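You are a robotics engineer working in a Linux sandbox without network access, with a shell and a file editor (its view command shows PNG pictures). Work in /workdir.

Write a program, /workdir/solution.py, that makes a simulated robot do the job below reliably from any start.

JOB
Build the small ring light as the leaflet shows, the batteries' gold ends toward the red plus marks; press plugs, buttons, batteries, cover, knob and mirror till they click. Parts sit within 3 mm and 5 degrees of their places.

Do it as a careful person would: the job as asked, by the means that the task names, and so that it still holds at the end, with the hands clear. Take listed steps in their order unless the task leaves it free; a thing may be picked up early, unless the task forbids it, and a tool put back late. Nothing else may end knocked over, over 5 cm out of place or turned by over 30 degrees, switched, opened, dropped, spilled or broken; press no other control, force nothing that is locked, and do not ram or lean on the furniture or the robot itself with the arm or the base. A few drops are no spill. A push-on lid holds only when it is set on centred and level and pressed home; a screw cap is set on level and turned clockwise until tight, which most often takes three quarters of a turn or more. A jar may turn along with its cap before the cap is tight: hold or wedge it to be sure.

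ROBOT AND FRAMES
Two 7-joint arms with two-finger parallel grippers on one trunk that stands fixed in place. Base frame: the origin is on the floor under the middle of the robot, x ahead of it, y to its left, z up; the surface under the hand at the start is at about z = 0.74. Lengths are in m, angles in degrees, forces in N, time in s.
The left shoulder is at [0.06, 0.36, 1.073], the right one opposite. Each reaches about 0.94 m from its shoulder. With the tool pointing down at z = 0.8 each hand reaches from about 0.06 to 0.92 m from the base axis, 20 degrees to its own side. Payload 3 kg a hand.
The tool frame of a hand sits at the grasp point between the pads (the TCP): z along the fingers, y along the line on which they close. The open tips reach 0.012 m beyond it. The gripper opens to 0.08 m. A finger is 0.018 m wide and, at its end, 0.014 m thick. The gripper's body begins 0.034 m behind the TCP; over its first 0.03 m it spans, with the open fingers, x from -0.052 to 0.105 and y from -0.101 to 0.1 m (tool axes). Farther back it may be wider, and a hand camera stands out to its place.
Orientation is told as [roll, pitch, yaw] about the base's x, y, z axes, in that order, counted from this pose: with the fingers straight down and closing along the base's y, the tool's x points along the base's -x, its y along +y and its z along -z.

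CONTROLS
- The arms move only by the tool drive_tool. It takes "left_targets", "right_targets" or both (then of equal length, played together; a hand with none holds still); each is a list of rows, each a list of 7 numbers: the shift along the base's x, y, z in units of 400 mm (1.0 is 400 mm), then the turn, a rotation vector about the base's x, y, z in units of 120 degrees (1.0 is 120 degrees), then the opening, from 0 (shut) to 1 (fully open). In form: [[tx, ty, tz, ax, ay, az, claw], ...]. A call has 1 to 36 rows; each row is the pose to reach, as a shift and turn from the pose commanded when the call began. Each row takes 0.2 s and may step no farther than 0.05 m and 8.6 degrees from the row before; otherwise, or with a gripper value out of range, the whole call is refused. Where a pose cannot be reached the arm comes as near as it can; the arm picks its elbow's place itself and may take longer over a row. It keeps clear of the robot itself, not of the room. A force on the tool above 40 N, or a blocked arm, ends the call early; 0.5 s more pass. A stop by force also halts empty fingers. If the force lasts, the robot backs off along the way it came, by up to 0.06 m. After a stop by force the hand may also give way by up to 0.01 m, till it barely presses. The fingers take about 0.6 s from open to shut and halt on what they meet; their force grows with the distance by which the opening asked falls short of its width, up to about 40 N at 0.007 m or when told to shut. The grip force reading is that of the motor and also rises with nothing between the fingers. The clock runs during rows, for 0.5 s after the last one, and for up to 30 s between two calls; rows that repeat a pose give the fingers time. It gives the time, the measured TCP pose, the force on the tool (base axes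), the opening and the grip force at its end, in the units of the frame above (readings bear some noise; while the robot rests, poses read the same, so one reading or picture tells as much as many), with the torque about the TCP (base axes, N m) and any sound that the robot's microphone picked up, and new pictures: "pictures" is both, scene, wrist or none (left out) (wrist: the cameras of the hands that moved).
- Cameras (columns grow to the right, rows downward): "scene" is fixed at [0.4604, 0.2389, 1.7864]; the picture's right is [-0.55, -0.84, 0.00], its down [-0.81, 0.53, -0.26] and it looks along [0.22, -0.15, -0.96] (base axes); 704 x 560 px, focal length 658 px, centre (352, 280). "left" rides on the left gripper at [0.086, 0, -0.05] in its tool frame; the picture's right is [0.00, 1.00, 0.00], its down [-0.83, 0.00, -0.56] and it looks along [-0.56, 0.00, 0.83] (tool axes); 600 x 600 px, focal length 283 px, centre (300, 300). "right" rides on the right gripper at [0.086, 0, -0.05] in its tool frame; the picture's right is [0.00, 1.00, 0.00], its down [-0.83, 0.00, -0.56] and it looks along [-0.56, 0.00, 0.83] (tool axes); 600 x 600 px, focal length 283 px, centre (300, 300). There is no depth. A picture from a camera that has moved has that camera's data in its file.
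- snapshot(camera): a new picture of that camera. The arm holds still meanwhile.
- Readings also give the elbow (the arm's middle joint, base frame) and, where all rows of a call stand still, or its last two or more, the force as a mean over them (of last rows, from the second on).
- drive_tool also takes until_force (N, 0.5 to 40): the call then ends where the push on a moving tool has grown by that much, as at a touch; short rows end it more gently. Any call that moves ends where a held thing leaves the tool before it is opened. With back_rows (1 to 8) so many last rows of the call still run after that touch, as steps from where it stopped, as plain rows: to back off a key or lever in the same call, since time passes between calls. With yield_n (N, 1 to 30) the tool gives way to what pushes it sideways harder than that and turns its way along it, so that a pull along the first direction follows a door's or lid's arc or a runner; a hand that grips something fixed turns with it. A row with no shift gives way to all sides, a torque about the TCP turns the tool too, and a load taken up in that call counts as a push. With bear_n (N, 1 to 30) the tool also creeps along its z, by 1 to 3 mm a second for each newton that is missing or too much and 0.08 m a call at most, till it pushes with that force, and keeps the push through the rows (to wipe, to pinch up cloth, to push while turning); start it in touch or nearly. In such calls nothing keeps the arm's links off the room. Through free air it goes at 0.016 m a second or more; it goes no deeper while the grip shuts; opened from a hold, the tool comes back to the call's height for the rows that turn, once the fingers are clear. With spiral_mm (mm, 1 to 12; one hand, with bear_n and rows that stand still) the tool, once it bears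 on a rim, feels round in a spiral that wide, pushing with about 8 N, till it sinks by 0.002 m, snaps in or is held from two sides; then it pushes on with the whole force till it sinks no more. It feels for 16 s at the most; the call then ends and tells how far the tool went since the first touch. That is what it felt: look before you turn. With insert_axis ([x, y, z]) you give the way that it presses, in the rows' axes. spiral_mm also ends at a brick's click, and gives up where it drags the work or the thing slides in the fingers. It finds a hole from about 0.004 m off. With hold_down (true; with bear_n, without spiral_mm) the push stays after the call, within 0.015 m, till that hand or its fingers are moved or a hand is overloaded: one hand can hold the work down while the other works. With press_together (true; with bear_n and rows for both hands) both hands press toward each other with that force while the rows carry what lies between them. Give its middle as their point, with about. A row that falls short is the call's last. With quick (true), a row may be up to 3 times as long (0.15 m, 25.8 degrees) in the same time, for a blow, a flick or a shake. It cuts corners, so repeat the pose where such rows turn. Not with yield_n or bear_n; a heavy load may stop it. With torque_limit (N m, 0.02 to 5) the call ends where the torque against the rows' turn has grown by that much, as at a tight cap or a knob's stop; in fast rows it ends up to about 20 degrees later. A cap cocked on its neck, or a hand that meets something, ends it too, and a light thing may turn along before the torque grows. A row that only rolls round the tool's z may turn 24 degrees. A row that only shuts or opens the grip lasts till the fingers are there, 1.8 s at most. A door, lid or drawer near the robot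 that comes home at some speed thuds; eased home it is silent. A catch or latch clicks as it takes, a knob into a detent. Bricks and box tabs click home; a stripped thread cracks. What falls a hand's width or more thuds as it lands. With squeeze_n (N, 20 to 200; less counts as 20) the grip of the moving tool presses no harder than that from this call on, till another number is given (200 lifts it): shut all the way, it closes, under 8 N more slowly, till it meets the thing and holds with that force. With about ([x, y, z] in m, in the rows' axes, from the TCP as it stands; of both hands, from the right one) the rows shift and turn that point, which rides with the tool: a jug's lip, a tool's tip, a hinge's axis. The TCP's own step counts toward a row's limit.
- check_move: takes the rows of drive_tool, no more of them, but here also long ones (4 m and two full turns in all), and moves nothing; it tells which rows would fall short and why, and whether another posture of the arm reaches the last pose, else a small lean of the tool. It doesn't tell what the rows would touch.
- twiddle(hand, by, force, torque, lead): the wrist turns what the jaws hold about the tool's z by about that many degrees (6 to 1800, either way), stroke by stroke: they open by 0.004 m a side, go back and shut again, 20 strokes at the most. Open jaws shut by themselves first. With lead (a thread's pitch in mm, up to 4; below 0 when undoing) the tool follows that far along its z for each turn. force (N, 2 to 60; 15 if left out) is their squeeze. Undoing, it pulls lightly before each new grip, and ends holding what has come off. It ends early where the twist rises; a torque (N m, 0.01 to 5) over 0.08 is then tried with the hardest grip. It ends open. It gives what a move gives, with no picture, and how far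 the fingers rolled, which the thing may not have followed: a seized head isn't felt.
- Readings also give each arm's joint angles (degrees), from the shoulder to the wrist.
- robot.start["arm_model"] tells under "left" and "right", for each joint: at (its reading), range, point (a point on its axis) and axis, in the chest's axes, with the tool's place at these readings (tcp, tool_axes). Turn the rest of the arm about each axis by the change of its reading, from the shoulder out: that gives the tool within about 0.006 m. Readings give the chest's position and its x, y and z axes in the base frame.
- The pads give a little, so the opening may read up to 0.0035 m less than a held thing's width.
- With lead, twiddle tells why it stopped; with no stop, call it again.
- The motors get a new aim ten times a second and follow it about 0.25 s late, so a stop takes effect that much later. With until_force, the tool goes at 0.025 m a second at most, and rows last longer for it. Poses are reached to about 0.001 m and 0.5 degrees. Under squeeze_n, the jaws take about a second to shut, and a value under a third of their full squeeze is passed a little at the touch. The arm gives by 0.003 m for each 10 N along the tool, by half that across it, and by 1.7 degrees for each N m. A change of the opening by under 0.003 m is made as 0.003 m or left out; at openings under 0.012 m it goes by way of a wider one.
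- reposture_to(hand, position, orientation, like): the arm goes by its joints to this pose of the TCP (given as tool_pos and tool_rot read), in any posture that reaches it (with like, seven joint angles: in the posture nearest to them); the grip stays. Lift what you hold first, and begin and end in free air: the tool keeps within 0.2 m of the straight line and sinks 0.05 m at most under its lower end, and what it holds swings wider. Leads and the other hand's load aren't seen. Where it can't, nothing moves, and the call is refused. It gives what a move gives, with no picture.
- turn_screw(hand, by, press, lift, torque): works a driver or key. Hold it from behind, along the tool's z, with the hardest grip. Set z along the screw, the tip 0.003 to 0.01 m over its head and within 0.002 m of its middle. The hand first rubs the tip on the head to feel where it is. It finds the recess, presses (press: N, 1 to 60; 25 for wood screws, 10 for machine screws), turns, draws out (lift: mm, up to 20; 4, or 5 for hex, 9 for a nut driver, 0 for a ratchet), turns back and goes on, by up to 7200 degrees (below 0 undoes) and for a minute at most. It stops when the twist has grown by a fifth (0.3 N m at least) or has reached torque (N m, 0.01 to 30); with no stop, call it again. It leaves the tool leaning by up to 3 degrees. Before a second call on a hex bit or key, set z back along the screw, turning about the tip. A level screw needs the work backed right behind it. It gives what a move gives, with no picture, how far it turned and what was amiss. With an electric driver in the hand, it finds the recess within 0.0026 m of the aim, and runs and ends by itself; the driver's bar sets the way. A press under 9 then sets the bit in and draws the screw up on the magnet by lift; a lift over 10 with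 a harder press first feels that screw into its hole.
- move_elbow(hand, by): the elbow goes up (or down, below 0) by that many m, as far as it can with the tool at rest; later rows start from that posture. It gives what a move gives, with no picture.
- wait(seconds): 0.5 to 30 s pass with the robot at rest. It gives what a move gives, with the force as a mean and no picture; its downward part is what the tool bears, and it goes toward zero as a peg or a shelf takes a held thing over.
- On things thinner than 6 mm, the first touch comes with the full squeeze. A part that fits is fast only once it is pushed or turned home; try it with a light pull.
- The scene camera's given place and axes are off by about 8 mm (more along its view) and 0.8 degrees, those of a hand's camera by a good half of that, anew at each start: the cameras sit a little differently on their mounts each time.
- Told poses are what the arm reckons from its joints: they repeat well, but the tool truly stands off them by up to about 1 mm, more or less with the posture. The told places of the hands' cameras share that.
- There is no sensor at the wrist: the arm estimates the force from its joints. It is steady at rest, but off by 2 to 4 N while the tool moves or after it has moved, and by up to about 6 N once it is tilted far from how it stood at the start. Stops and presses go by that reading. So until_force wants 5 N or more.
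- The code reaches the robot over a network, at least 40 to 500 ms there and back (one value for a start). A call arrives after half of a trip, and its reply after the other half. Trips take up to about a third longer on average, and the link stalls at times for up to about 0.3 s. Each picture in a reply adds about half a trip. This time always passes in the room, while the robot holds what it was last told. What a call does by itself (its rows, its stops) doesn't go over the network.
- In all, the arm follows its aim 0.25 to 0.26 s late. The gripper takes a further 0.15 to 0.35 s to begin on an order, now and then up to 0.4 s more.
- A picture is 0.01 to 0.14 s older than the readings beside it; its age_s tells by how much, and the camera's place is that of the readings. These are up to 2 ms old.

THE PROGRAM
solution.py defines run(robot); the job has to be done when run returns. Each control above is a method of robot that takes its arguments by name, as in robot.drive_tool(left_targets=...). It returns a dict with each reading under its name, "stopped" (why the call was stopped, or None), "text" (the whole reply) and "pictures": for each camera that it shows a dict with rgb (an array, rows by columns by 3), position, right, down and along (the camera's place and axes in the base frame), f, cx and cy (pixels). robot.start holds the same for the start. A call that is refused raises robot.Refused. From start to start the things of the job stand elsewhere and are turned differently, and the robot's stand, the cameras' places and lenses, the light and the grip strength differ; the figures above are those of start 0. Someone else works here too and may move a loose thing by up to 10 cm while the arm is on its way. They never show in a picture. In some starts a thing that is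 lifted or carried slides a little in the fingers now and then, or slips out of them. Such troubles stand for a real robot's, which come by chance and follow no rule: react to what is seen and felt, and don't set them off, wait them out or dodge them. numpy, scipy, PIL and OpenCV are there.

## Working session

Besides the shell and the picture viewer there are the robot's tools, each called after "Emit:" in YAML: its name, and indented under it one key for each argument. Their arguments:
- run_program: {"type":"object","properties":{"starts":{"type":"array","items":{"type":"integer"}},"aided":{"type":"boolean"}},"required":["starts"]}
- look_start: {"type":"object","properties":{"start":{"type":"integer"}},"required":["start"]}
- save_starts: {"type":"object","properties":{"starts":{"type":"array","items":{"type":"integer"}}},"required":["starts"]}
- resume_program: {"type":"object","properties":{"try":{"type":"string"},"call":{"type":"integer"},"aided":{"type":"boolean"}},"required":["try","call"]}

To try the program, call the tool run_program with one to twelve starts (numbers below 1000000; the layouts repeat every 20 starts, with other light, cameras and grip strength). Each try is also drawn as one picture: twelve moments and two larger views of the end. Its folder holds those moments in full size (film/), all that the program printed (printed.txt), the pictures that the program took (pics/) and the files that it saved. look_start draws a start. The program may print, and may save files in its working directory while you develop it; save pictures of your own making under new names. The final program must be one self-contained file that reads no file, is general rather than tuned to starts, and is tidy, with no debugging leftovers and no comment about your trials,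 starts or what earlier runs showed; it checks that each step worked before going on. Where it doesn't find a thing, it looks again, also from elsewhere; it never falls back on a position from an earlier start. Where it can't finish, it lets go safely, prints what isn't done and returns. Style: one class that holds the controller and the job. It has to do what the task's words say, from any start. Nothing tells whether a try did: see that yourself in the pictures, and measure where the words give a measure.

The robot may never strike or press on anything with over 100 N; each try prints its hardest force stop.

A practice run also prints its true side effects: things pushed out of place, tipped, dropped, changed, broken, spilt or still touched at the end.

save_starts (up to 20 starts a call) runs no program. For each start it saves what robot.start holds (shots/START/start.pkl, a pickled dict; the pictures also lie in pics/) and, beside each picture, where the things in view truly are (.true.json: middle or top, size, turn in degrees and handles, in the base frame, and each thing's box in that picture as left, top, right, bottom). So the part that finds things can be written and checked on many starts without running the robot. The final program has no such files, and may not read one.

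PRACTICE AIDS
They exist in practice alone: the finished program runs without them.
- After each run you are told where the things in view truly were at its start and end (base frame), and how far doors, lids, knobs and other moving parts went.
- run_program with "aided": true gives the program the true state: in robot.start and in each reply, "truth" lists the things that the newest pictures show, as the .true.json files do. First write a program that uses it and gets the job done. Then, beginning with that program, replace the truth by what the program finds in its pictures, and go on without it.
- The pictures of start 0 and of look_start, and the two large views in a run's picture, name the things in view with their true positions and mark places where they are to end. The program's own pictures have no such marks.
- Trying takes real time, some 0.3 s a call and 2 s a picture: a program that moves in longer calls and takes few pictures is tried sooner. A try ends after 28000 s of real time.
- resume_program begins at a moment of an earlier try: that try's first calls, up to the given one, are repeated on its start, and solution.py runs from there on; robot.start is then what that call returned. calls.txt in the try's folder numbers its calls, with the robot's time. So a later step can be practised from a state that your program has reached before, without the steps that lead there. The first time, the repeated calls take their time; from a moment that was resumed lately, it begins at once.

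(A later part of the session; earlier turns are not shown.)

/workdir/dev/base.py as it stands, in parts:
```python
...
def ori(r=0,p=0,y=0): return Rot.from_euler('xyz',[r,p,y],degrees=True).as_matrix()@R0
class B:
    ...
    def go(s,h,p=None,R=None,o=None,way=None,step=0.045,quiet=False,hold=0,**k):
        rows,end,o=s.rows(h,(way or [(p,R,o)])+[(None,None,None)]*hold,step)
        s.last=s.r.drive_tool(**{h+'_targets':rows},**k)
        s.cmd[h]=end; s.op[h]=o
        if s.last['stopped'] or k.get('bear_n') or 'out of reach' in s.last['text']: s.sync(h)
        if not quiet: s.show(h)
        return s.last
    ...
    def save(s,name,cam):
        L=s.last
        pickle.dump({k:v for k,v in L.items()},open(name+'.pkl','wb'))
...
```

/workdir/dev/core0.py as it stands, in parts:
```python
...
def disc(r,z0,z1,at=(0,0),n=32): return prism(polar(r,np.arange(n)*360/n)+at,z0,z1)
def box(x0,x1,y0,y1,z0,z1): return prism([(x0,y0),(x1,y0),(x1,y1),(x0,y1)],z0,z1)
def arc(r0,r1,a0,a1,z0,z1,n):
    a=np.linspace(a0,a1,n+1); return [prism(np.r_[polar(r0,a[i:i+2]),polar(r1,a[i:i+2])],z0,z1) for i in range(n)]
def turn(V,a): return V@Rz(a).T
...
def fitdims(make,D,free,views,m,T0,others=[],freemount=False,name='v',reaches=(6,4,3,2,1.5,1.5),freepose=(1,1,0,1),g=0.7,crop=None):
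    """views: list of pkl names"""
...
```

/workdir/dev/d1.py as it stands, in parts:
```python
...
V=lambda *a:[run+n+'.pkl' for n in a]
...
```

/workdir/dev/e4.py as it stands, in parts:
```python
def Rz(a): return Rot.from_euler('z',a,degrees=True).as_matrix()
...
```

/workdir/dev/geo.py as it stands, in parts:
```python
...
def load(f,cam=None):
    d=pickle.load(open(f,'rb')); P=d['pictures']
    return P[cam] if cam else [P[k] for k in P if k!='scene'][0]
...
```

View /workdir/tmp/v.png

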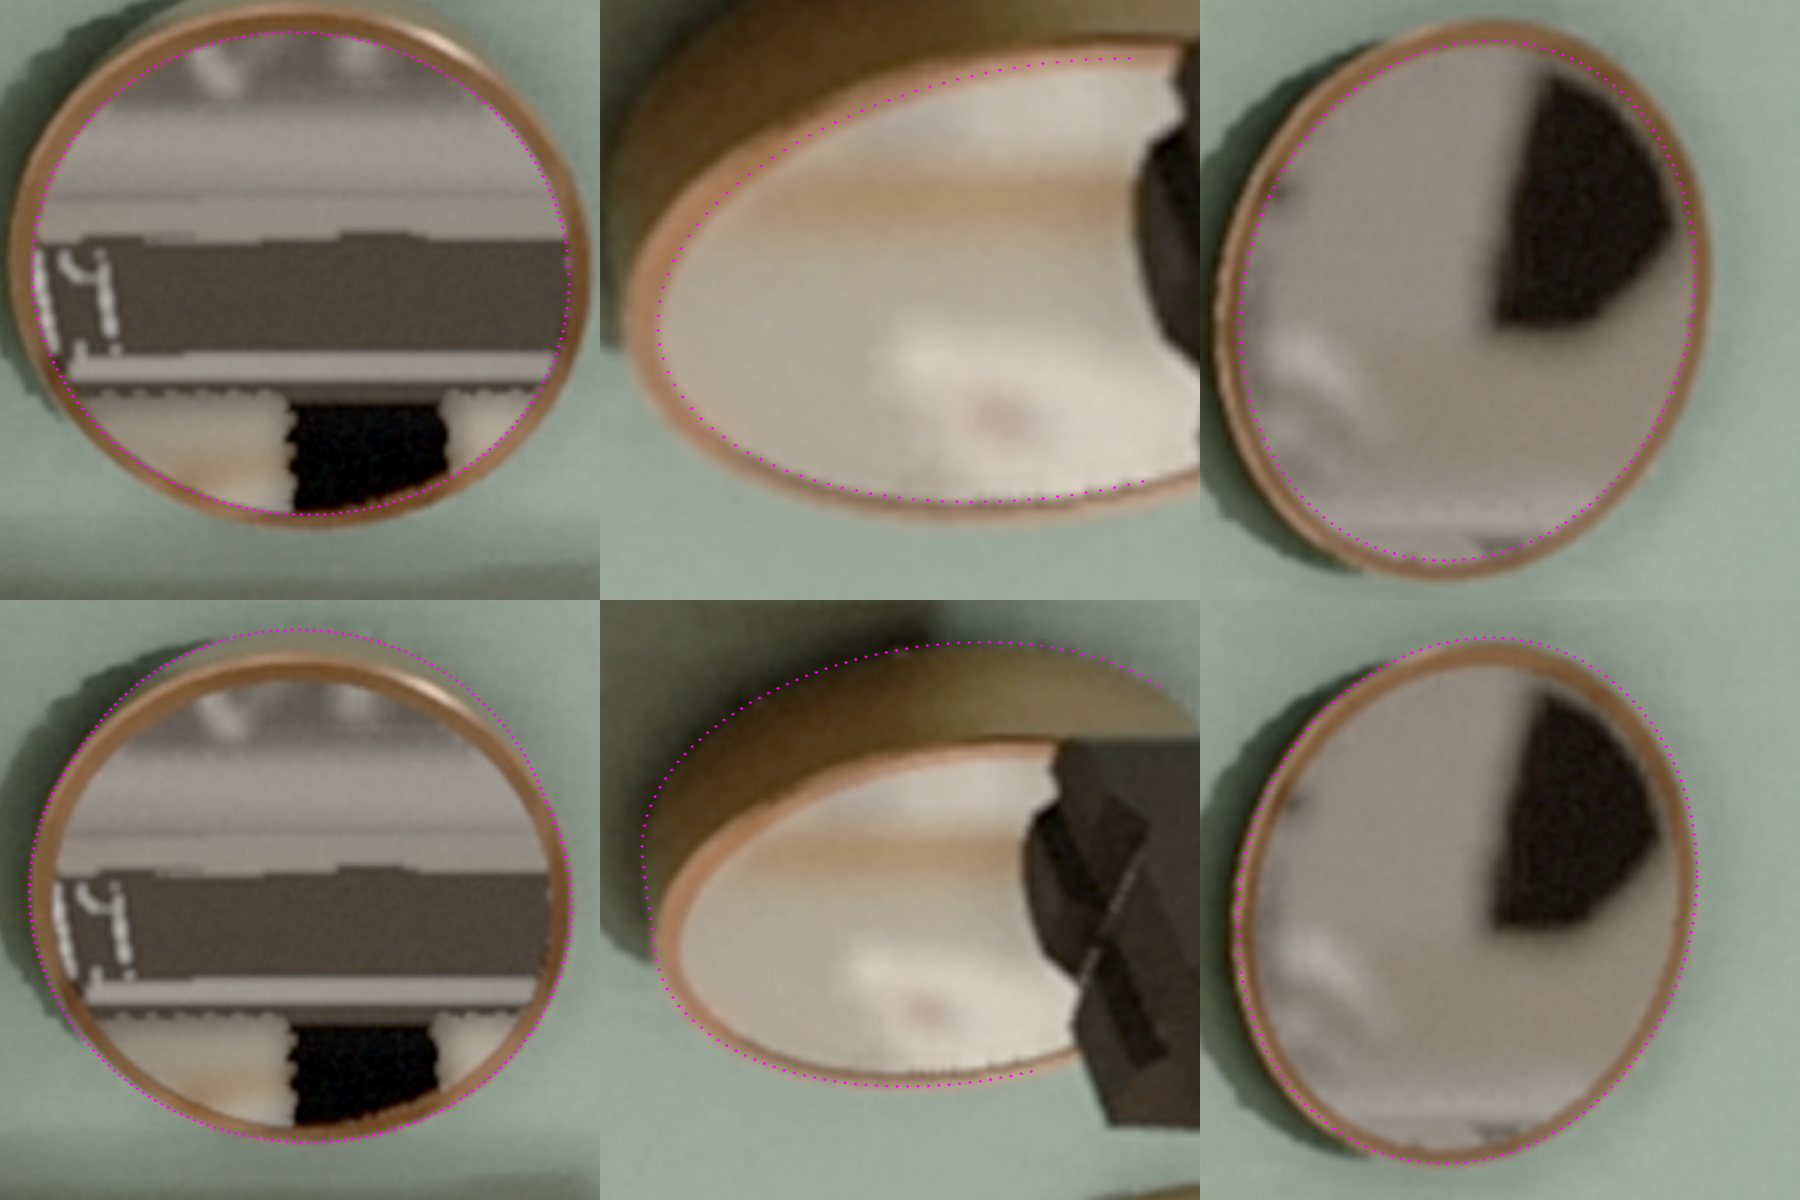

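```bash
cd /workdir/dev; python3 - <<'E'
import json,glob
seen={}
for f in glob.glob('../shots/11/pics/*.true.json'):
    d=json.load(open(f))
    for t in (d if isinstance(d,list) else d.get('things',d)):
        print(f[-20:],t)
    break
E
cat > d9.py <<'E'
from d1 import *
mL=np.load('../tmp/mL11.npy'); mR=np.load('../tmp/mR11.npy')
src=open('d3.py').read(); 
def board(d):
    P=[('g',v) for v in arc(53.2,78.4,-55.4,55.4,-3,0,24)]
    P+=[('y',turn(box(r-1.9,r+1.9,-2,2,0,.9),s*(11+i*8))) for r in(60,72) for s in(1,-1) for i in range(5)]
    return P+[('k',box(60,72,-8,8,0,7))]
def plug(d): return [('y',disc(8.3,0,1.2)),('r',disc(8.4,1.2,9)),('k',disc(4.3,8.99,9))]
def cyl(r,y0,y1): v=disc(r,y0,y1,n=24); return v[:,[0,2,1]]
def batt(d): return [('b',cyl(7.2,-9.3,24.3)),('y',cyl(7.2,-24.3,-9.3))]
def diff(d): return [('w',v) for v in arc(53.6,78.8,-55.3,55.3,10.5,12.5,24)+arc(53.6,55,-55.3,55.3,0,12.5,24)+arc(77.3,78.8,-55.3,55.3,0,12.5,24)]
def button(d): return [('r',np.r_[disc(11,0,8.7),disc(10,8.7,9.7)])]
LV=V('Lg1','Lg0','Lf0','Lf1','Lf2','Lf3','Lf4','Le0','Lg2','Lg3','Lg4'); RV=V('Rg0','Re0','Rf2','Rf1','Rf0','Rf3','Rf4','Rg1','Rg2','Rg3')
u=Rz(-3.86)[:2,0]; w=Rz(-2.72)[:2,0]; R=(8,5,3,2,1.5)
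for i in range(3): fitdims(board,{},[],LV,mL,[*(np.array([0.45823,0.30292])+.058*i*u),.7555,-3.86],freepose=(1,1,1,1),name='board',reaches=R)
for i in range(3): fitdims(plug,{},[],LV,mL,[*(np.array([0.51708,0.16873])+.052*i*u),.745,0],freepose=(1,1,1,0),name='plug',reaches=R)
for i in range(2): fitdims(batt,{},[],LV,mL,[*(np.array([0.43293,0.2534])+.083*i*Rz(-3.86)[:2,1]),.7554,-3.86],freepose=(1,1,1,1),name='batt',reaches=(12,)+R)
for i in (0,1): fitdims(diff,{},[],RV,mR,[*(np.array([0.52535,-0.34216])+.058*i*w),.7445,-2.72],freepose=(1,1,1,1),name='diff',reaches=R)
for i in range(3): fitdims(button,{},[],RV,mR,[*(np.array([0.53609,-0.21234])+.055*i*w),.7445,0],freepose=(1,1,1,0),name='button',reaches=R)
E
OMP_NUM_THREADS=1 python3 d9.py | grep -v '{}'
```

```text
/000_scene.true.json {'name': 'ring light housing', 'centre': [0.525, -0.019, 0.753], 'size': [0.166, 0.259, 0.027], 'yaw': -79.0, 'tilt': 0, 'foot_top_z': [0.74, 0.767], 'box': [310, 204, 496, 299]}
/000_scene.true.json {'name': 'curved lamp board', 'centre': [0.628, 0.29, 0.757], 'size': [0.13, 0.048, 0.01], 'yaw': -94.0, 'tilt': 0, 'foot_top_z': [0.752, 0.762], 'box': [173, 355, 246, 435]}
/000_scene.true.json {'name': 'curved diffuser', 'centre': [0.637, -0.348, 0.75], 'size': [0.13, 0.048, 0.013], 'yaw': -93.0, 'tilt': 0, 'foot_top_z': [0.744, 0.757], 'box': [412, 82, 455, 124]}
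/000_scene.true.json {'name': 'curved lamp board', 'centre': [0.57, 0.295, 0.757], 'size': [0.13, 0.048, 0.01], 'yaw': -94.0, 'tilt': 0, 'foot_top_z': [0.752, 0.762], 'box': [210, 377, 283, 462]}
/000_scene.true.json {'name': 'curved diffuser', 'centre': [0.579, -0.345, 0.75], 'size': [0.13, 0.048, 0.013], 'yaw': -93.0, 'tilt': 0, 'foot_top_z': [0.744, 0.757], 'box': [442, 93, 486, 140]}
/000_scene.true.json {'name': 'curved lamp board', 'centre': [0.512, 0.299, 0.757], 'size': [0.13, 0.048, 0.01], 'yaw': -94.0, 'tilt': 0, 'foot_top_z': [0.752, 0.762], 'box': [250, 401, 322, 490]}
/000_scene.true.json {'name': 'curved diffuser', 'centre': [0.521, -0.342, 0.75], 'size': [0.13, 0.048, 0.013], 'yaw': -93.0, 'tilt': 0, 'foot_top_z': [0.744, 0.757], 'box': [474, 104, 518, 152]}
/000_scene.true.json {'name': 'link plug', 'centre': [0.62, 0.161, 0.748], 'size': [0.017, 0.017, 0.009], 'yaw': -94.0, 'tilt': 0, 'foot_top_z': [0.744, 0.753], 'box': [265, 311, 279, 326]}
/000_scene.true.json {'name': 'lock button', 'centre': [0.645, -0.219, 0.749], 'size': [0.022, 0.022, 0.01], 'yaw': -93.0, 'tilt': 0, 'foot_top_z': [0.744, 0.754]}
/000_scene.true.json {'name': 'link plug', 'centre': [0.568, 0.164, 0.748], 'size': [0.017, 0.017, 0.009], 'yaw': -94.0, 'tilt': 0, 'foot_top_z': [0.744, 0.753], 'box': [297, 329, 311, 344]}
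/000_scene.true.json {'name': 'lock button', 'centre': [0.59, -0.216, 0.749], 'size': [0.022, 0.022, 0.01], 'yaw': -93.0, 'tilt': 0, 'foot_top_z': [0.744, 0.754], 'box': [413, 151, 428, 164]}
/000_scene.true.json {'name': 'link plug', 'centre': [0.517, 0.168, 0.748], 'size': [0.017, 0.017, 0.009], 'yaw': -94.0, 'tilt': 0, 'foot_top_z': [0.744, 0.753], 'box': [330, 348, 344, 363]}
/000_scene.true.json {'name': 'lock button', 'centre': [0.535, -0.213, 0.749], 'size': [0.022, 0.022, 0.01], 'yaw': -93.0, 'tilt': 0, 'foot_top_z': [0.744, 0.754], 'box': [444, 163, 459, 177]}
/000_scene.true.json {'name': 'blue battery', 'centre': [0.438, 0.337, 0.755], 'size': [0.05, 0.014, 0.014], 'yaw': -94.0, 'tilt': 9, 'foot_top_z': [0.747, 0.763], 'box': [301, 476, 337, 521]}
/000_scene.true.json {'name': 'blue battery', 'centre': [0.432, 0.252, 0.755], 'size': [0.05, 0.014, 0.014], 'yaw': -94.0, 'tilt': 9, 'foot_top_z': [0.747, 0.763], 'box': [346, 418, 379, 459]}
/000_scene.true.json {'name': 'battery cover', 'centre': [0.452, -0.372, 0.749], 'size': [0.064, 0.047, 0.01], 'yaw': -93.0, 'tilt': 0, 'foot_top_z': [0.744, 0.753], 'box': [517, 113, 559, 147]}
board N 7227 med 0.362 pose [ 0.45821  0.3029   0.75574 -3.84433] mount [ 0.03 -2.77  8.97] [0.231 0.288 0.244]
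board N 5978 med 0.376 pose [ 0.51594  0.29909  0.75573 -3.91499] mount [ 0.03 -2.77  8.97] [0.231 0.288 0.244]
board N 3721 med 0.353 pose [ 0.57347  0.29519  0.75572 -3.88954] mount [ 0.03 -2.77  8.97] [0.231 0.288 0.244]
plug N 426 med 0.352 pose [0.51717 0.16868 0.74412 0.     ] mount [ 0.03 -2.77  8.97] [0.231 0.288 0.244]
plug N 383 med 0.295 pose [0.56918 0.16518 0.74408 0.     ] mount [ 0.03 -2.77  8.97] [0.231 0.288 0.244]
plug N 329 med 0.274 pose [0.62061 0.16167 0.74439 0.     ] mount [ 0.03 -2.77  8.97] [0.231 0.288 0.244]
batt N 1608 med 0.429 pose [ 0.43291  0.25339  0.75522 -3.83554] mount [ 0.03 -2.77  8.97] [0.231 0.288 0.244]
batt N 1404 med 0.318 pose [ 0.43863  0.338    0.75531 -3.81416] mount [ 0.03 -2.77  8.97] [0.231 0.288 0.244]
diff N 3511 med 0.403 pose [ 0.52542 -0.3421   0.74412 -2.76783] mount [-1.22  1.28  1.79] [-0.217 -0.469  0.194]
diff N 1969 med 0.304 pose [ 0.5833  -0.34464  0.74473 -3.13362] mount [-1.22  1.28  1.79] [-0.217 -0.469  0.194]
button N 632 med 0.396 pose [ 0.53627 -0.21218  0.74377 -0.     ] mount [-1.22  1.28  1.79] [-0.217 -0.469  0.194]
button N 384 med 0.289 pose [ 0.59129 -0.21488  0.74424 -0.     ] mount [-1.22  1.28  1.79] [-0.217 -0.469  0.194]
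button N 314 med 0.253 pose [ 0.64649 -0.21774  0.74431 -0.     ] mount [-1.22  1.28  1.79] [-0.217 -0.469  0.194]
```

```bash
cd /workdir; python3 - <<'E'
import pickle,cv2,numpy as np
ims=[]
for n in ('Ld0','Ld1','Lc0','Lc2'):
    d=pickle.load(open(f'runs/004_start11/{n}.pkl','rb')); im=d['pictures']['left']['rgb'][::-1,::-1,::-1]
    ims.append((255*(im/255.)**.45).astype(np.uint8))
cv2.imwrite('tmp/v.png',cv2.resize(np.vstack([np.hstack(ims[:2]),np.hstack(ims[2:])]),None,fx=1.3,fy=1.3,interpolation=cv2.INTER_CUBIC))
E
```

```text
(no output)
```

View /workdir/tmp/v.png

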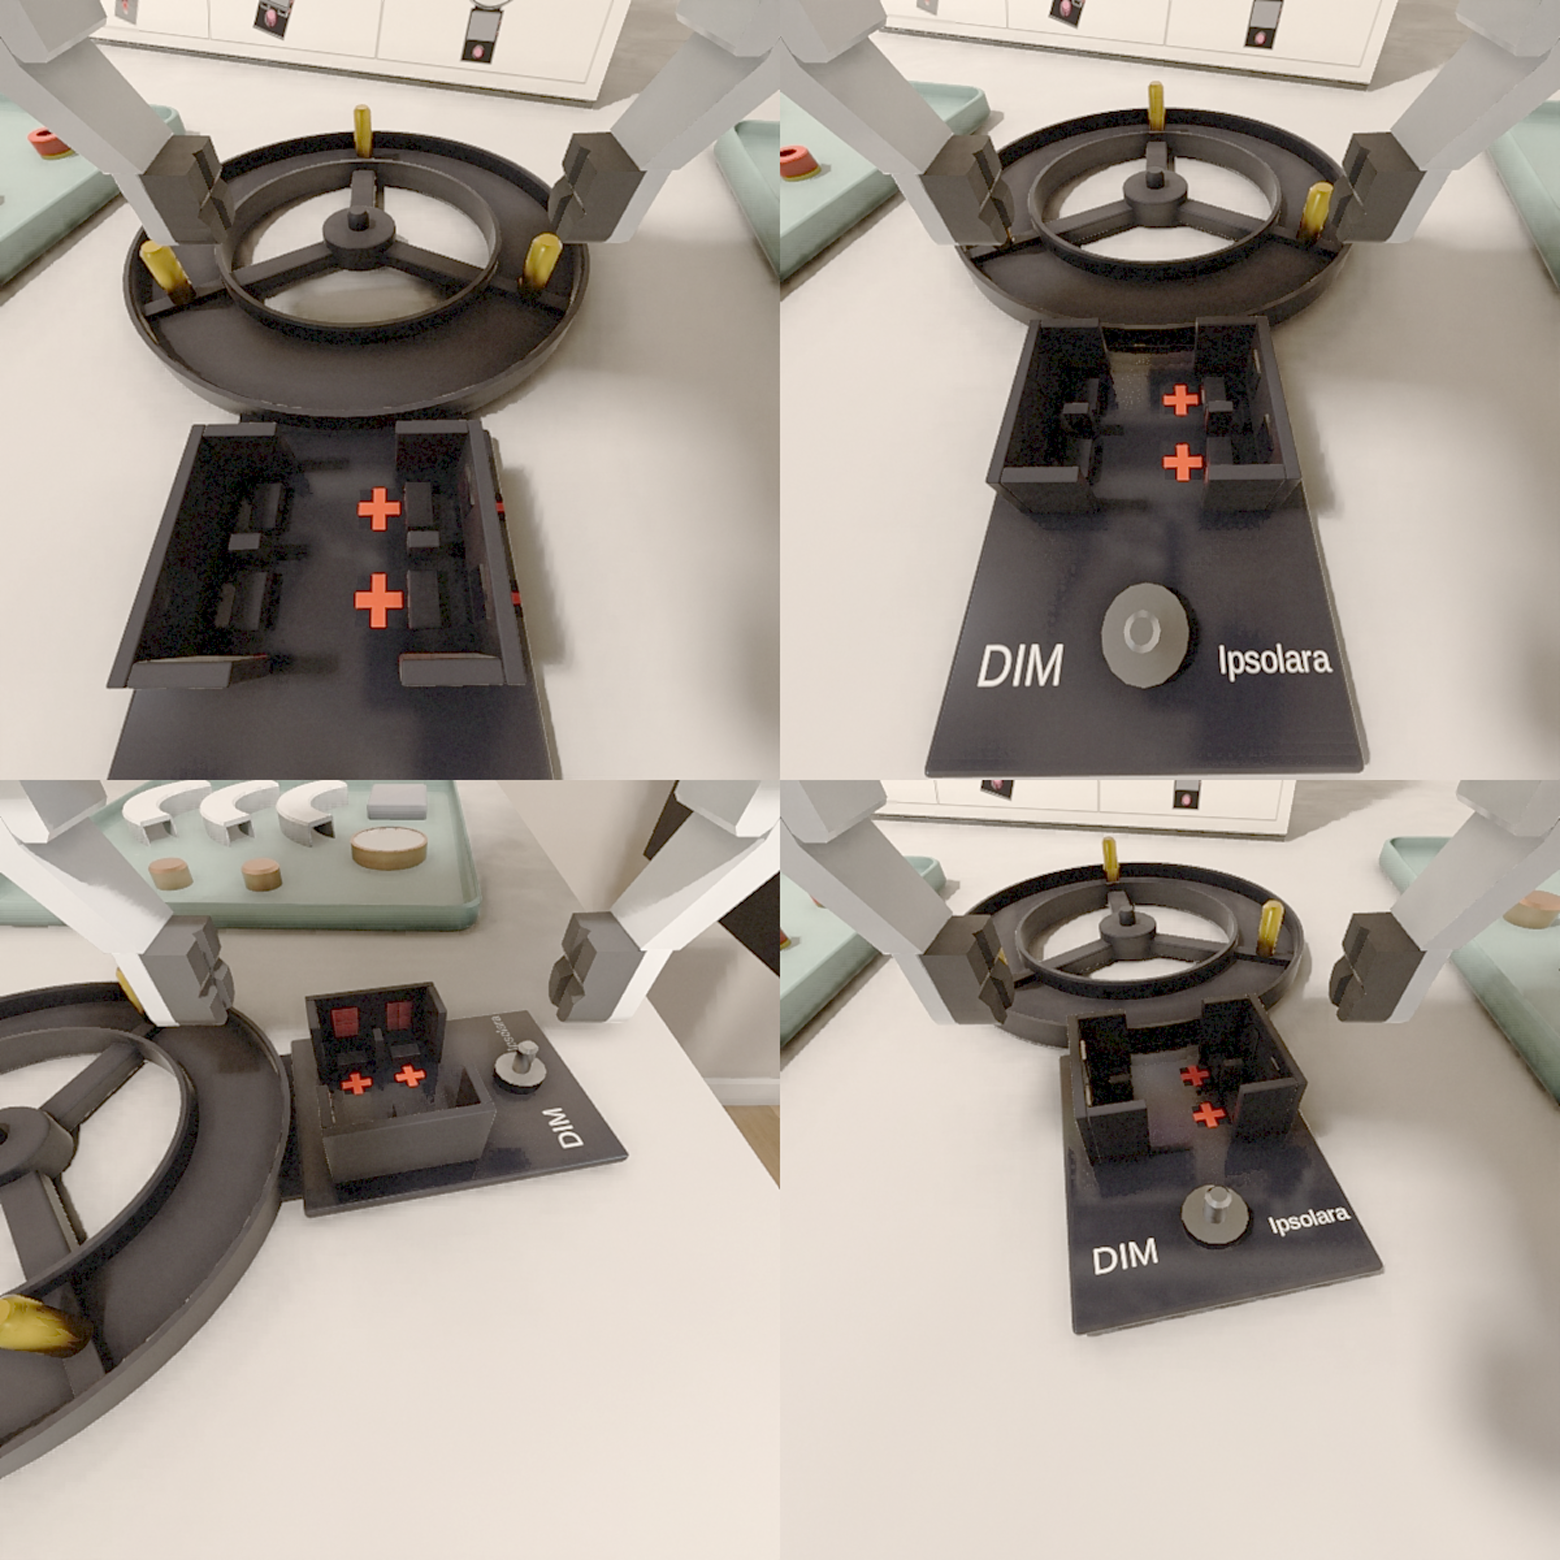

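```bash
cd /workdir; cat > dev/e5.py <<'E'
def Rz(a): return Rot.from_euler('z',a,degrees=True).as_matrix()
def run(robot):
    b=B(robot)
    C=np.array([0.57131,-0.00987,0]); Y=11.17
    OFF={'left':np.array([.15,.08,0])*1e-3,'right':np.array([.5,-.1,0])*1e-3}
    def H(x,y,a=0): return C+Rz(Y+a)@[x/1e3,y/1e3,0]
    def up(h,z): b.go(h,[*b.cmd[h][0][:2],z],quiet=True)
    def to(h,p,z,yaw,o=None,**k): b.go(h,np.r_[p[:2],z]-OFF[h],ori(0,0,yaw),o,quiet=True,**k)
    def line(h,tag):
        L=b.last; ex={k:v for k,v in L.items() if not k.startswith(('left_','right_','chest')) and 'joints allow' not in k and k not in('pictures','text','stopped','time_s','truth','stops so far')}
        print(tag,'t',L['time_s'],'z',L[h+'_tool_pos'][2],'cmd',round(b.cmd[h][0][2],4),'F',L[h+'_ft_force'],'gap',L[h+'_finger_gap'],'stop' if L['stopped'] else '',ex)
    def pick(h,p,z,yaw,o,name):
        to(h,p,0.80,yaw,o,hold=2); b.go(h,hold=0,pictures='wrist',quiet=True); b.save(name+'_0',h)
        to(h,p,z,yaw,hold=2); b.go(h,o=0,hold=3,quiet=True); line(h,name+' grip'); up(h,0.80)
    def place(h,p,z0,yaw,o,name,fmax,n=20,dz=.001):
        to(h,p,0.80,yaw,hold=3,pictures='wrist'); b.save(name+'_1',h)
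        to(h,p,z0,yaw,hold=2); line(h,name+' over'); f0=b.last[h+'_ft_force'][2]
        b.go(h,b.cmd[h][0]-[0,0,.03],until_force=5,step=.002,quiet=True); line(h,name+' touch')
        for i in range(n):
            if b.last[h+'_ft_force'][2]-f0>fmax: break
            b.go(h,b.cmd[h][0]-[0,0,dz],hold=2,quiet=True); line(h,'   ')
        if n: print(b.last['text'][-400:])
        z=b.last[h+'_tool_pos'][2]
        b.go(h,[*b.cmd[h][0][:2],z],hold=1,quiet=True,pictures='wrist'); b.save(name+'_2',h); line(h,'   ease')
        b.go(h,o=o,hold=2,quiet=True); up(h,0.80); b.go(h,hold=1,pictures='wrist',quiet=True); b.save(name+'_3',h)
    b.go('right',[0.45,-0.4,1.0],ori(),quiet=True); h='left'
    for i,(x,y,a,s,t) in enumerate([(0.45821,0.3029,-3.85,60,0),(0.51594,0.29909,-3.9,180,180),(0.57347,0.29519,-3.9,-60,0)]):
        pick(h,np.array([x,y,0])+Rz(a)@[.066,0,0],0.7685,a,.35,f'board{i}')
        place(h,H(66,0,s),0.772,Y+s-2*t,.27,f'board{i}',3,0)
    for i,(x,y,s,t) in enumerate([(0.51717,0.16868,0,0),(0.56918,0.16518,120,180),(0.62061,0.16167,-120,-180)]):
        pick(h,np.array([x,y,0]),0.7595,0,.35,f'plug{i}')
        place(h,H(66,0,s),0.785,Y+s-t,.28,f'plug{i}',25)
    b.go(h,[0.45,0.4,1.0],ori(),quiet=True); h='right'
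    for i,(x,y,a,s,t) in enumerate([(0.46748,-0.3393,-2.77,60,0),(0.52542,-0.3421,-2.77,180,0),(0.5833,-0.3449,-2.77,-60,0)]):
        pick(h,np.array([x,y,0])+Rz(a)@[.0662,0,0],0.7625,a+90*(1 if i==2 else -1),.47,f'diff{i}')
        place(h,H(66.2,0,s),0.785,Y+s+90*(1 if i==2 else -1),.42,f'diff{i}',12,4)
    for i,(x,y,s,t) in enumerate([(0.53627,-0.21218,0,0),(0.59129,-0.21488,120,120),(0.64649,-0.21774,-120,-120)]):
        pick(h,np.array([x,y,0]),0.759,0,.42,f'button{i}')
        place(h,H(66,0,s),0.788,Y+s-t,.36,f'button{i}',25)
    b.go(h,[0.45,-0.4,1.0],ori(),quiet=True); h='left'
    pick(h,np.array([0.43291,0.25339,0]),0.7635,-93.84,.32,'batt0')
    place(h,H(-103,0),0.785,Y-90,.23,'batt0',25)
E
cat dev/base.py dev/e5.py > solution.py
```

```text
(no output)
```

Emit:
run_program:
  starts: [11]

```text
start 11: the program ran to its end; ended at 402 s after 278 calls; force stops 3, the hardest at 40 N; side effects: none; picture: runs/007_start11/film.png
truly, at the start (base frame, m): ring light housing middle [0.525, -0.019, 0.753], turned -79.0 degrees; curved lamp board middle [0.628, 0.29, 0.757], turned -94.0 degrees; curved diffuser middle [0.637, -0.348, 0.75], turned -93.0 degrees; curved lamp board middle [0.57, 0.295, 0.757], turned -94.0 degrees; curved diffuser middle [0.579, -0.345, 0.75], turned -93.0 degrees; curved lamp board middle [0.512, 0.299, 0.757], turned -94.0 degrees; curved diffuser middle [0.521, -0.342, 0.75], turned -93.0 degrees; link plug middle [0.62, 0.161, 0.748], turned -94.0 degrees; lock button middle [0.645, -0.219, 0.749], turned -93.0 degrees; link plug middle [0.568, 0.164, 0.748], turned -94.0 degrees; lock button middle [0.59, -0.216, 0.749], turned -93.0 degrees; link plug middle [0.517, 0.168, 0.748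], turned -94.0 degrees; lock button middle [0.535, -0.213, 0.749], turned -93.0 degrees; blue battery middle [0.438, 0.337, 0.755], turned -94.0 degrees; blue battery middle [0.432, 0.252, 0.755], turned -94.0 degrees; battery cover middle [0.452, -0.372, 0.749], turned -93.0 degrees
truly, at the end (base frame, m): ring light housing middle [0.525, -0.019, 0.753], turned -79.0 degrees; curved lamp board middle [0.607, -0.051, 0.75], turned -139.0 degrees; curved diffuser middle [0.637, -0.341, 0.75], turned -93.0 degrees; curved lamp board middle [0.517, -0.021, 0.75], turned 101.0 degrees; curved diffuser middle [0.555, -0.223, 0.757], turned -144.0 degrees; curved lamp board middle [0.589, 0.041, 0.75], turned -19.0 degrees; curved diffuser middle [0.589, 0.042, 0.754], turned -19.0 degrees; link plug middle [0.55, -0.073, 0.752], turned -59.0 degrees; lock button middle [0.645, -0.215, 0.749], turned -92.0 degrees; link plug middle [0.527, 0.039, 0.752], turned -143.0 degrees; link plug middle [0.635, 0.002, 0.752], turned -83.0 degrees; lock button middle [0.534, -0.199, 0.749], turned -90.0 degrees; blue battery middle [0.439, 0.337, 0.755], turned -94.0 degrees; blue battery middle [0.47, -0.03, 0.757], turned -79.0 degrees; battery cover middle [0.453, -0.365, 0.749], turned -93.0 degrees; dimmer knob middle [0.446, 0.173, 0.751], turned -94.0 degrees
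1, -3.1, 18.7] gap 0.0  {}
    t 354.5 z 0.7794 cmd 0.7715 F [-5.9, -3.4, 20.9] gap 0.0  {}
    t 355.7 z 0.7794 cmd 0.7705 F [-6.7, -3.6, 23.4] gap 0.0  {}
    t 357.0 z 0.7794 cmd 0.7695 F [-7.4, -3.9, 25.8] gap 0.0  {}
right_wrist_torque: [0.08, 0.16, 0.02]
right_finger_gap: 0.0
right_finger_force: 20.4
right_joint angles: [97.0, 74.8, -71.0, 115.4, 83.7, 66.6, -25.8]
right_elbow: [0.0991, -0.041, 1.13]
right joints allow a turn about the tool's z of: [140.0, -180.0]
chest position: [-0.0005, -0.0, 1.0727]
chest axes: [[1.0, 0.0, 0.0006], [0.0, 1.0, 0.0], [-0.0006, 0.0, 1.0]]
stops so far: 3, the hardest at 40 N
   ease t 358.0 z 0.7794 cmd 0.7794 F [0.3, -1.6, 2.2] gap 0.0  {}
batt0 grip t 372.4 z 0.7638 cmd 0.7635 F [-1.1, 1.8, 0.9] gap 0.0132  {}
batt0 over t 377.2 z 0.7852 cmd 0.785 F [-2.1, 0.9, 1.7] gap 0.0132  {}
batt0 touch t 380.5 z 0.7658 cmd 0.7658 F [-1.2, 1.8, 0.5] gap 0.0132 stop {'heard': 'snap', 'stopped in row 13 (left hand)': "the force on the tool changed by as much as was asked; the commanded pose now lies on the row's line, as far along as the tool got"}
    t 381.7 z 0.7658 cmd 0.7648 F [-2.0, 2.1, 2.9] gap 0.0132  {}
    t 383.0 z 0.7658 cmd 0.7638 F [-2.6, 2.8, 4.9] gap 0.0132  {}
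    t 384.2 z 0.7657 cmd 0.7628 F [-3.2, 3.3, 7.1] gap 0.0132  {}
    t 385.5 z 0.7657 cmd 0.7618 F [-3.9, 4.2, 9.5] gap 0.0132  {}
    t 386.7 z 0.7657 cmd 0.7608 F [-4.8, 4.9, 12.2] gap 0.0132  {}
    t 387.9 z 0.7657 cmd 0.7598 F [-3.8, 3.4, 13.4] gap 0.0132  {}
    t 389.2 z 0.7656 cmd 0.7588 F [-5.9, 6.2, 16.7] gap 0.0132  {}
    t 390.4 z 0.7656 cmd 0.7578 F [-5.0, 5.0, 18.3] gap 0.0132  {}
    t 391.7 z 0.7656 cmd 0.7568 F [-5.8, 5.7, 20.4] gap 0.0132  {}
    t 392.9 z 0.7654 cmd 0.7558 F [-6.3, 6.2, 22.5] gap 0.0132  {}
    t 394.1 z 0.7649 cmd 0.7548 F [-6.6, 6.4, 22.9] gap 0.0132  {}
    t 395.4 z 0.7647 cmd 0.7538 F [-7.1, 6.9, 24.9] gap 0.0132  {}
    t 396.6 z 0.7642 cmd 0.7528 F [-7.4, 6.8, 26.2] gap 0.0134  {}
    t 397.9 z 0.7641 cmd 0.7518 F [-8.3, 7.7, 28.0] gap 0.0134  {}
t_torque: [0.02, -0.06, -0.01]
right_finger_gap: 0.029
right_finger_force: 0.1
right_joint angles: [98.8, 64.1, -111.3, 147.1, 58.2, 79.2, -50.0]
right_elbow: [0.095, -0.08, 1.238]
left joints allow a turn about the tool's z of: [210.0, -110.0]
chest position: [-0.0008, 0.0002, 1.073]
chest axes: [[1.0, 0.0, 0.0006], [0.0, 1.0, -0.0002], [-0.0006, 0.0002, 1.0]]
stops so far: 3, the hardest at 40 N
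   ease t 398.9 z 0.7644 cmd 0.7641 F [-0.3, 0.5, 0.2] gap 0.0134  {}
```

```bash
cd /workdir; grep -E '^(board|plug|diff|button|batt|    t|   ease)' runs/007_start11/printed.txt | sed -e "s/'stopped in row.*//" | cut -c1-130 | head -150
```

```text
board0 grip t 7.7 z 0.7681 cmd 0.7685 F [-2.0, -0.1, 1.6] gap 0.0152  {}
board0 over t 13.2 z 0.7718 cmd 0.772 F [-1.9, 0.9, 0.3] gap 0.0152  {}
board0 touch t 15.3 z 0.7631 cmd 0.7631 F [-2.4, 0.3, 1.4] gap 0.0152 stop {
   ease t 16.3 z 0.7631 cmd 0.7631 F [-2.4, 0.2, 1.5] gap 0.0152  {}
board1 grip t 27.0 z 0.7688 cmd 0.7685 F [-1.3, 0.3, 1.4] gap 0.0149  {}
board1 over t 34.6 z 0.7723 cmd 0.772 F [-1.9, 1.2, -0.5] gap 0.0149  {}
board1 touch t 36.7 z 0.7616 cmd 0.7616 F [-1.5, 0.2, 2.0] gap 0.0149 stop {
   ease t 37.8 z 0.7616 cmd 0.7616 F [-1.5, 0.2, 2.0] gap 0.0149  {}
board2 grip t 50.5 z 0.7688 cmd 0.7685 F [-1.1, 1.5, 0.8] gap 0.0149  {}
board2 over t 55.6 z 0.772 cmd 0.772 F [-1.1, 0.9, 0.9] gap 0.0149  {}
board2 touch t 57.9 z 0.7619 cmd 0.7619 F [-0.7, 2.2, 0.0] gap 0.0149 stop {
   ease t 59.0 z 0.7619 cmd 0.7619 F [-0.5, 2.4, 0.2] gap 0.0149  {}
plug0 grip t 68.9 z 0.7596 cmd 0.7595 F [-1.6, 1.9, 0.7] gap 0.0158  {}
plug0 over t 73.3 z 0.7848 cmd 0.785 F [-2.3, 0.3, 1.2] gap 0.0158  {}
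plug0 touch t 75.7 z 0.7717 cmd 0.7717 F [-0.7, 0.0, 1.6] gap 0.0158 stop {
    t 76.9 z 0.7712 cmd 0.7707 F [-1.1, 0.1, 2.9] gap 0.0158  {}
    t 78.2 z 0.7707 cmd 0.7697 F [-0.9, 0.2, 3.5] gap 0.0158  {}
    t 79.4 z 0.77 cmd 0.7687 F [-1.4, 0.6, 4.5] gap 0.0158  {}
    t 80.7 z 0.7698 cmd 0.7677 F [-1.9, 1.0, 5.8] gap 0.0158  {}
    t 81.9 z 0.7695 cmd 0.7667 F [-2.5, 1.4, 7.3] gap 0.0158  {}
    t 83.1 z 0.7691 cmd 0.7657 F [-3.5, 1.8, 9.2] gap 0.0158  {}
    t 84.4 z 0.769 cmd 0.7647 F [-3.6, 2.1, 9.8] gap 0.0158  {}
    t 85.6 z 0.7678 cmd 0.7637 F [-4.4, 2.2, 9.8] gap 0.0158  {}
    t 86.9 z 0.7674 cmd 0.7627 F [-5.2, 2.7, 10.8] gap 0.0158  {}
    t 88.1 z 0.7669 cmd 0.7617 F [-6.2, 3.2, 12.3] gap 0.0158  {}
    t 89.4 z 0.7667 cmd 0.7607 F [-6.6, 3.5, 12.9] gap 0.0158  {}
    t 90.6 z 0.7632 cmd 0.7597 F [-2.4, 2.5, 7.0] gap 0.0158  {'heard': 'snap'}
    t 91.8 z 0.7632 cmd 0.7587 F [-4.8, 2.5, 8.6] gap 0.0158  {}
    t 93.1 z 0.7632 cmd 0.7577 F [-1.7, 1.2, 9.3] gap 0.0158  {}
    t 94.3 z 0.7631 cmd 0.7567 F [-6.8, 3.4, 12.8] gap 0.0158  {}
    t 95.6 z 0.7631 cmd 0.7557 F [-3.7, 2.4, 13.6] gap 0.0158  {}
    t 96.8 z 0.7631 cmd 0.7547 F [-4.6, 2.9, 15.6] gap 0.0158  {}
    t 98.1 z 0.7631 cmd 0.7537 F [-5.4, 3.5, 17.6] gap 0.0158  {}
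    t 99.3 z 0.763 cmd 0.7527 F [-6.2, 4.1, 19.5] gap 0.0158  {}
    t 100.5 z 0.763 cmd 0.7517 F [-7.2, 4.5, 21.4] gap 0.0158  {}
   ease t 101.6 z 0.7631 cmd 0.763 F [-0.4, 0.8, 1.1] gap 0.0158  {}
plug1 grip t 111.2 z 0.7595 cmd 0.7595 F [-2.4, 1.8, 0.4] gap 0.0158  {}
plug1 over t 116.0 z 0.7849 cmd 0.785 F [-2.5, 0.9, 2.9] gap 0.0158  {}
plug1 touch t 118.5 z 0.772 cmd 0.772 F [-2.7, 2.0, 1.4] gap 0.0158 stop {
    t 119.7 z 0.7711 cmd 0.771 F [-2.6, 1.9, 2.0] gap 0.0158  {}
    t 121.0 z 0.7707 cmd 0.77 F [-2.7, 1.4, 2.7] gap 0.0158  {}
    t 122.2 z 0.77 cmd 0.769 F [-2.6, 1.6, 4.9] gap 0.0158  {}
    t 123.5 z 0.7698 cmd 0.768 F [-3.2, 1.9, 6.3] gap 0.0158  {}
    t 124.7 z 0.7692 cmd 0.767 F [-3.7, 2.3, 8.1] gap 0.0158  {}
    t 126.0 z 0.7691 cmd 0.766 F [-3.9, 2.4, 8.8] gap 0.0158  {}
    t 127.2 z 0.7683 cmd 0.765 F [-4.4, 2.8, 8.8] gap 0.0158  {}
    t 128.4 z 0.7679 cmd 0.764 F [-4.8, 3.2, 10.1] gap 0.0158  {}
    t 129.7 z 0.7675 cmd 0.763 F [-5.7, 3.7, 11.6] gap 0.0158  {}
    t 130.9 z 0.7673 cmd 0.762 F [-5.9, 3.9, 12.5] gap 0.0158  {}
    t 132.2 z 0.7634 cmd 0.761 F [-3.7, 2.9, 6.6] gap 0.0158  {'heard': 'snap'}
    t 133.4 z 0.7633 cmd 0.76 F [-4.1, 3.1, 7.7] gap 0.0158  {}
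    t 134.7 z 0.7632 cmd 0.759 F [-5.0, 3.9, 10.2] gap 0.0158  {}
    t 135.9 z 0.7632 cmd 0.758 F [-4.0, 5.0, 12.2] gap 0.0158  {}
    t 137.2 z 0.7631 cmd 0.757 F [-4.8, 5.7, 14.7] gap 0.0158  {}
    t 138.4 z 0.7631 cmd 0.756 F [-5.6, 6.3, 16.9] gap 0.0158  {}
    t 139.6 z 0.7631 cmd 0.755 F [-6.4, 6.9, 19.1] gap 0.0158  {}
    t 140.9 z 0.763 cmd 0.754 F [-7.0, 7.4, 21.3] gap 0.0158  {}
    t 142.1 z 0.7629 cmd 0.753 F [-7.9, 8.0, 23.8] gap 0.0158  {}
    t 143.4 z 0.7629 cmd 0.752 F [-8.8, 8.6, 26.1] gap 0.0158  {}
   ease t 144.4 z 0.763 cmd 0.7629 F [0.6, 0.7, 2.3] gap 0.0158  {}
plug2 grip t 154.6 z 0.7594 cmd 0.7595 F [-2.3, 1.4, 0.2] gap 0.0158  {}
plug2 over t 159.8 z 0.7849 cmd 0.785 F [-0.6, 0.6, 0.5] gap 0.0158  {}
plug2 touch t 161.3 z 0.7798 cmd 0.7798 F [-1.6, 1.5, 0.7] gap 0.0158 stop {
    t 162.6 z 0.7786 cmd 0.7788 F [-1.0, 1.0, 0.5] gap 0.0158  {}
    t 163.8 z 0.7777 cmd 0.7778 F [-0.3, 1.1, -0.1] gap 0.0158  {}
    t 165.1 z 0.7765 cmd 0.7768 F [-0.4, 1.4, -0.3] gap 0.0158  {}
    t 166.3 z 0.7758 cmd 0.7758 F [-1.0, 0.8, -0.8] gap 0.0158  {}
    t 167.6 z 0.7747 cmd 0.7748 F [-1.6, 0.5, -0.5] gap 0.0158  {}
    t 168.8 z 0.7738 cmd 0.7738 F [-1.1, 1.2, -0.3] gap 0.0158  {}
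    t 170.0 z 0.773 cmd 0.7728 F [-0.7, 1.0, -0.5] gap 0.0158  {}
    t 171.3 z 0.7725 cmd 0.7718 F [-0.4, 0.7, 0.2] gap 0.0158  {}
    t 172.5 z 0.7716 cmd 0.7708 F [-1.6, 2.7, 1.7] gap 0.0158  {}
    t 173.8 z 0.7712 cmd 0.7698 F [-1.2, 2.1, 1.9] gap 0.0158  {}
    t 175.0 z 0.77 cmd 0.7688 F [-1.1, 2.6, 3.3] gap 0.0158  {}
    t 176.3 z 0.7698 cmd 0.7678 F [-1.5, 3.0, 4.8] gap 0.0158  {}
    t 177.5 z 0.7695 cmd 0.7668 F [-2.0, 3.2, 6.4] gap 0.0158  {}
    t 178.8 z 0.7694 cmd 0.7658 F [-2.1, 3.5, 7.0] gap 0.0158  {}
    t 180.0 z 0.769 cmd 0.7648 F [-2.8, 4.0, 9.1] gap 0.0158  {}
    t 181.2 z 0.7679 cmd 0.7638 F [-3.7, 3.8, 9.5] gap 0.0158  {}
    t 182.5 z 0.7674 cmd 0.7628 F [-4.6, 4.3, 10.5] gap 0.0158  {}
    t 183.7 z 0.7672 cmd 0.7618 F [-4.9, 4.4, 11.1] gap 0.0158  {}
    t 185.0 z 0.7636 cmd 0.7608 F [-2.1, 1.1, 6.4] gap 0.0158  {'heard': 'snap'}
    t 186.2 z 0.7634 cmd 0.7598 F [-2.6, 1.6, 7.7] gap 0.0158  {}
   ease t 187.3 z 0.7634 cmd 0.7634 F [-1.0, -0.1, 1.3] gap 0.0158  {}
diff0 grip t 201.7 z 0.7624 cmd 0.7625 F [1.2, -2.0, -0.5] gap 0.0248  {}
diff0 over t 207.1 z 0.7851 cmd 0.785 F [-0.2, -1.2, 0.7] gap 0.0248  {}
diff0 touch t 210.1 z 0.77 cmd 0.77 F [-0.7, -1.2, 2.6] gap 0.0248 stop {
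    t 211.3 z 0.7697 cmd 0.769 F [-1.0, -1.7, 3.9] gap 0.0248  {}
    t 212.6 z 0.7697 cmd 0.768 F [0.5, -0.8, 4.2] gap 0.0248  {}
    t 213.8 z 0.7693 cmd 0.767 F [-1.5, -2.6, 5.6] gap 0.0248  {}
    t 215.1 z 0.7693 cmd 0.766 F [-2.9, -3.9, 8.7] gap 0.0248  {}
   ease t 216.1 z 0.7682 cmd 0.7693 F [-1.3, -1.9, 0.4] gap 0.0248  {}
diff1 grip t 227.0 z 0.7616 cmd 0.7625 F [-0.4, -1.5, 1.0] gap 0.0247  {}
diff1 over t 231.5 z 0.7997 cmd 0.7997 F [-0.5, -1.3, 0.3] gap 0.0247  {'right hand out of reach, approached as far as the arm can
diff1 touch t 235.5 z 0.7717 cmd 0.7717 F [0.3, -0.3, 1.3] gap 0.0246 stop {
    t 236.7 z 0.7716 cmd 0.7707 F [0.4, -1.4, 2.1] gap 0.0246  {}
    t 238.0 z 0.7716 cmd 0.7697 F [-0.7, -1.6, 5.5] gap 0.0246  {}
    t 239.2 z 0.7714 cmd 0.7687 F [-0.9, -1.9, 7.2] gap 0.0246  {}
    t 240.4 z 0.771 cmd 0.7677 F [-1.3, -1.3, 8.9] gap 0.0246  {}
   ease t 241.5 z 0.7715 cmd 0.771 F [-0.1, -1.6, 0.6] gap 0.0246  {}
diff2 grip t 250.6 z 0.8 cmd 0.8 F [0.3, 0.2, -1.7] gap 0.0  {}
diff2 over t 253.2 z 0.8 cmd 0.8 F [0.3, 0.1, -1.7] gap 0.0  {'right hand out of reach, approached as far as the arm can': 'row 1 
diff2 touch t 256.7 z 0.7778 cmd 0.7778 F [-0.7, -1.7, 1.0] gap 0.0 stop {
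    t 257.9 z 0.7777 cmd 0.7768 F [-0.9, -1.7, 3.1] gap 0.0  {}
    t 259.1 z 0.7774 cmd 0.7758 F [-0.9, -1.6, 5.0] gap 0.0  {}
    t 260.4 z 0.7773 cmd 0.7748 F [-0.6, -1.4, 7.7] gap 0.0  {}
    t 261.6 z 0.7773 cmd 0.7738 F [-0.3, -1.4, 7.5] gap 0.0  {}
   ease t 262.7 z 0.7777 cmd 0.7773 F [0.2, -0.8, 1.4] gap 0.0  {}
button0 grip t 275.2 z 0.7747 cmd 0.7742 F [0.1, -2.0, 6.4] gap 0.0  {}
button0 over t 279.8 z 0.7873 cmd 0.788 F [-0.5, -1.9, 0.6] gap 0.0  {}
button0 touch t 281.8 z 0.7796 cmd 0.7796 F [-0.1, -0.7, 0.8] gap 0.0 stop {
    t 283.1 z 0.7796 cmd 0.7786 F [-0.5, -1.1, 3.3] gap 0.0  {}
    t 284.3 z 0.7796 cmd 0.7776 F [-1.2, -1.2, 5.3] gap 0.0  {}
    t 285.5 z 0.7796 cmd 0.7766 F [-1.9, -1.7, 7.2] gap 0.0  {}
    t 286.8 z 0.7795 cmd 0.7756 F [-2.6, -2.1, 9.3] gap 0.0  {}
    t 288.0 z 0.7795 cmd 0.7746 F [-3.4, -2.3, 11.3] gap 0.0  {}
    t 289.3 z 0.7795 cmd 0.7736 F [-3.9, -2.5, 13.3] gap 0.0  {}
    t 290.5 z 0.7795 cmd 0.7726 F [-4.8, -3.0, 15.3] gap 0.0  {}
    t 291.8 z 0.7795 cmd 0.7716 F [-5.1, -3.4, 17.3] gap 0.0  {}
    t 293.0 z 0.7794 cmd 0.7706 F [-6.3, -3.9, 19.3] gap 0.0  {}
    t 294.2 z 0.7794 cmd 0.7696 F [-7.1, -4.3, 21.4] gap 0.0  {}
    t 295.5 z 0.7794 cmd 0.7686 F [-7.7, -4.5, 23.6] gap 0.0  {}
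    t 296.7 z 0.7794 cmd 0.7676 F [-8.2, -5.4, 25.8] gap 0.0  {}
   ease t 297.8 z 0.7796 cmd 0.7794 F [-0.7, -1.3, 2.2] gap 0.0  {}
button1 grip t 307.3 z 0.7797 cmd 0.7797 F [-1.0, -0.5, 4.1] gap 0.0  {}
button1 over t 311.9 z 0.7869 cmd 0.788 F [0.7, -1.1, 0.8] gap 0.0  {}
button1 touch t 313.9 z 0.7795 cmd 0.7795 F [0.5, -0.2, 1.5] gap 0.0 stop {
    t 315.1 z 0.7795 cmd 0.7785 F [0.2, -0.7, 3.6] gap 0.0  {}
    t 316.4 z 0.7795 cmd 0.7775 F [-0.6, -1.2, 6.0] gap 0.0  {}
    t 317.6 z 0.7795 cmd 0.7765 F [-1.4, -1.5, 8.3] gap 0.0  {}
    t 318.9 z 0.7795 cmd 0.7755 F [-2.1, -2.0, 10.5] gap 0.0  {}
    t 320.1 z 0.7795 cmd 0.7745 F [-2.8, -2.4, 12.8] gap 0.0  {}
    t 321.3 z 0.7795 cmd 0.7735 F [-3.5, -2.6, 14.9] gap 0.0  {}
    t 322.6 z 0.7795 cmd 0.7725 F [-4.5, -3.2, 17.2] gap 0.0  {}
    t 323.8 z 0.7795 cmd 0.7715 F [-5.1, -3.6, 19.5] gap 0.0  {}
    t 325.1 z 0.7795 cmd 0.7705 F [-5.8, -3.9, 21.7] gap 0.0  {}
    t 326.3 z 0.7795 cmd 0.7695 F [-6.6, -4.3, 23.9] gap 0.0  {}
    t 327.5 z 0.7795 cmd 0.7685 F [-7.4, -4.8, 26.1] gap 0.0  {}
   ease t 328.6 z 0.7795 cmd 0.7795 F [0.4, -0.9, 1.6] gap 0.0  {}
button2 grip t 338.4 z 0.7667 cmd 0.7666 F [-0.9, -1.7, 0.7] gap 0.0  {}
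button2 over t 342.6 z 0.7873 cmd 0.788 F [1.3, -1.5, 0.5] gap 0.0  {}
button2 touch t 344.6 z 0.7795 cmd 0.7795 F [0.2, -1.9, 1.8] gap 0.0 stop {
    t 345.8 z 0.7794 cmd 0.7785 F [-0.6, -1.8, 4.7] gap 0.0  {}
    t 347.1 z 0.7794 cmd 0.7775 F [-1.2, -2.1, 6.9] gap 0.0  {}
    t 348.3 z 0.7794 cmd 0.7765 F [-2.1, -2.3, 9.4] gap 0.0  {}
    t 349.5 z 0.7794 cmd 0.7755 F [-2.8, -2.5, 11.7] gap 0.0  {}
    t 350.8 z 0.7794 cmd 0.7745 F [-3.7, -2.6, 14.0] gap 0.0  {}
    t 352.0 z 0.7794 cmd 0.7735 F [-4.4, -2.9, 16.4] gap 0.0  {}
    t 353.3 z 0.7794 cmd 0.7725 F [-5.1, -3.1, 18.7] gap 0.0  {}
    t 354.5 z 0.7794 cmd 0.7715 F [-5.9, -3.4, 20.9] gap 0.0  {}
```

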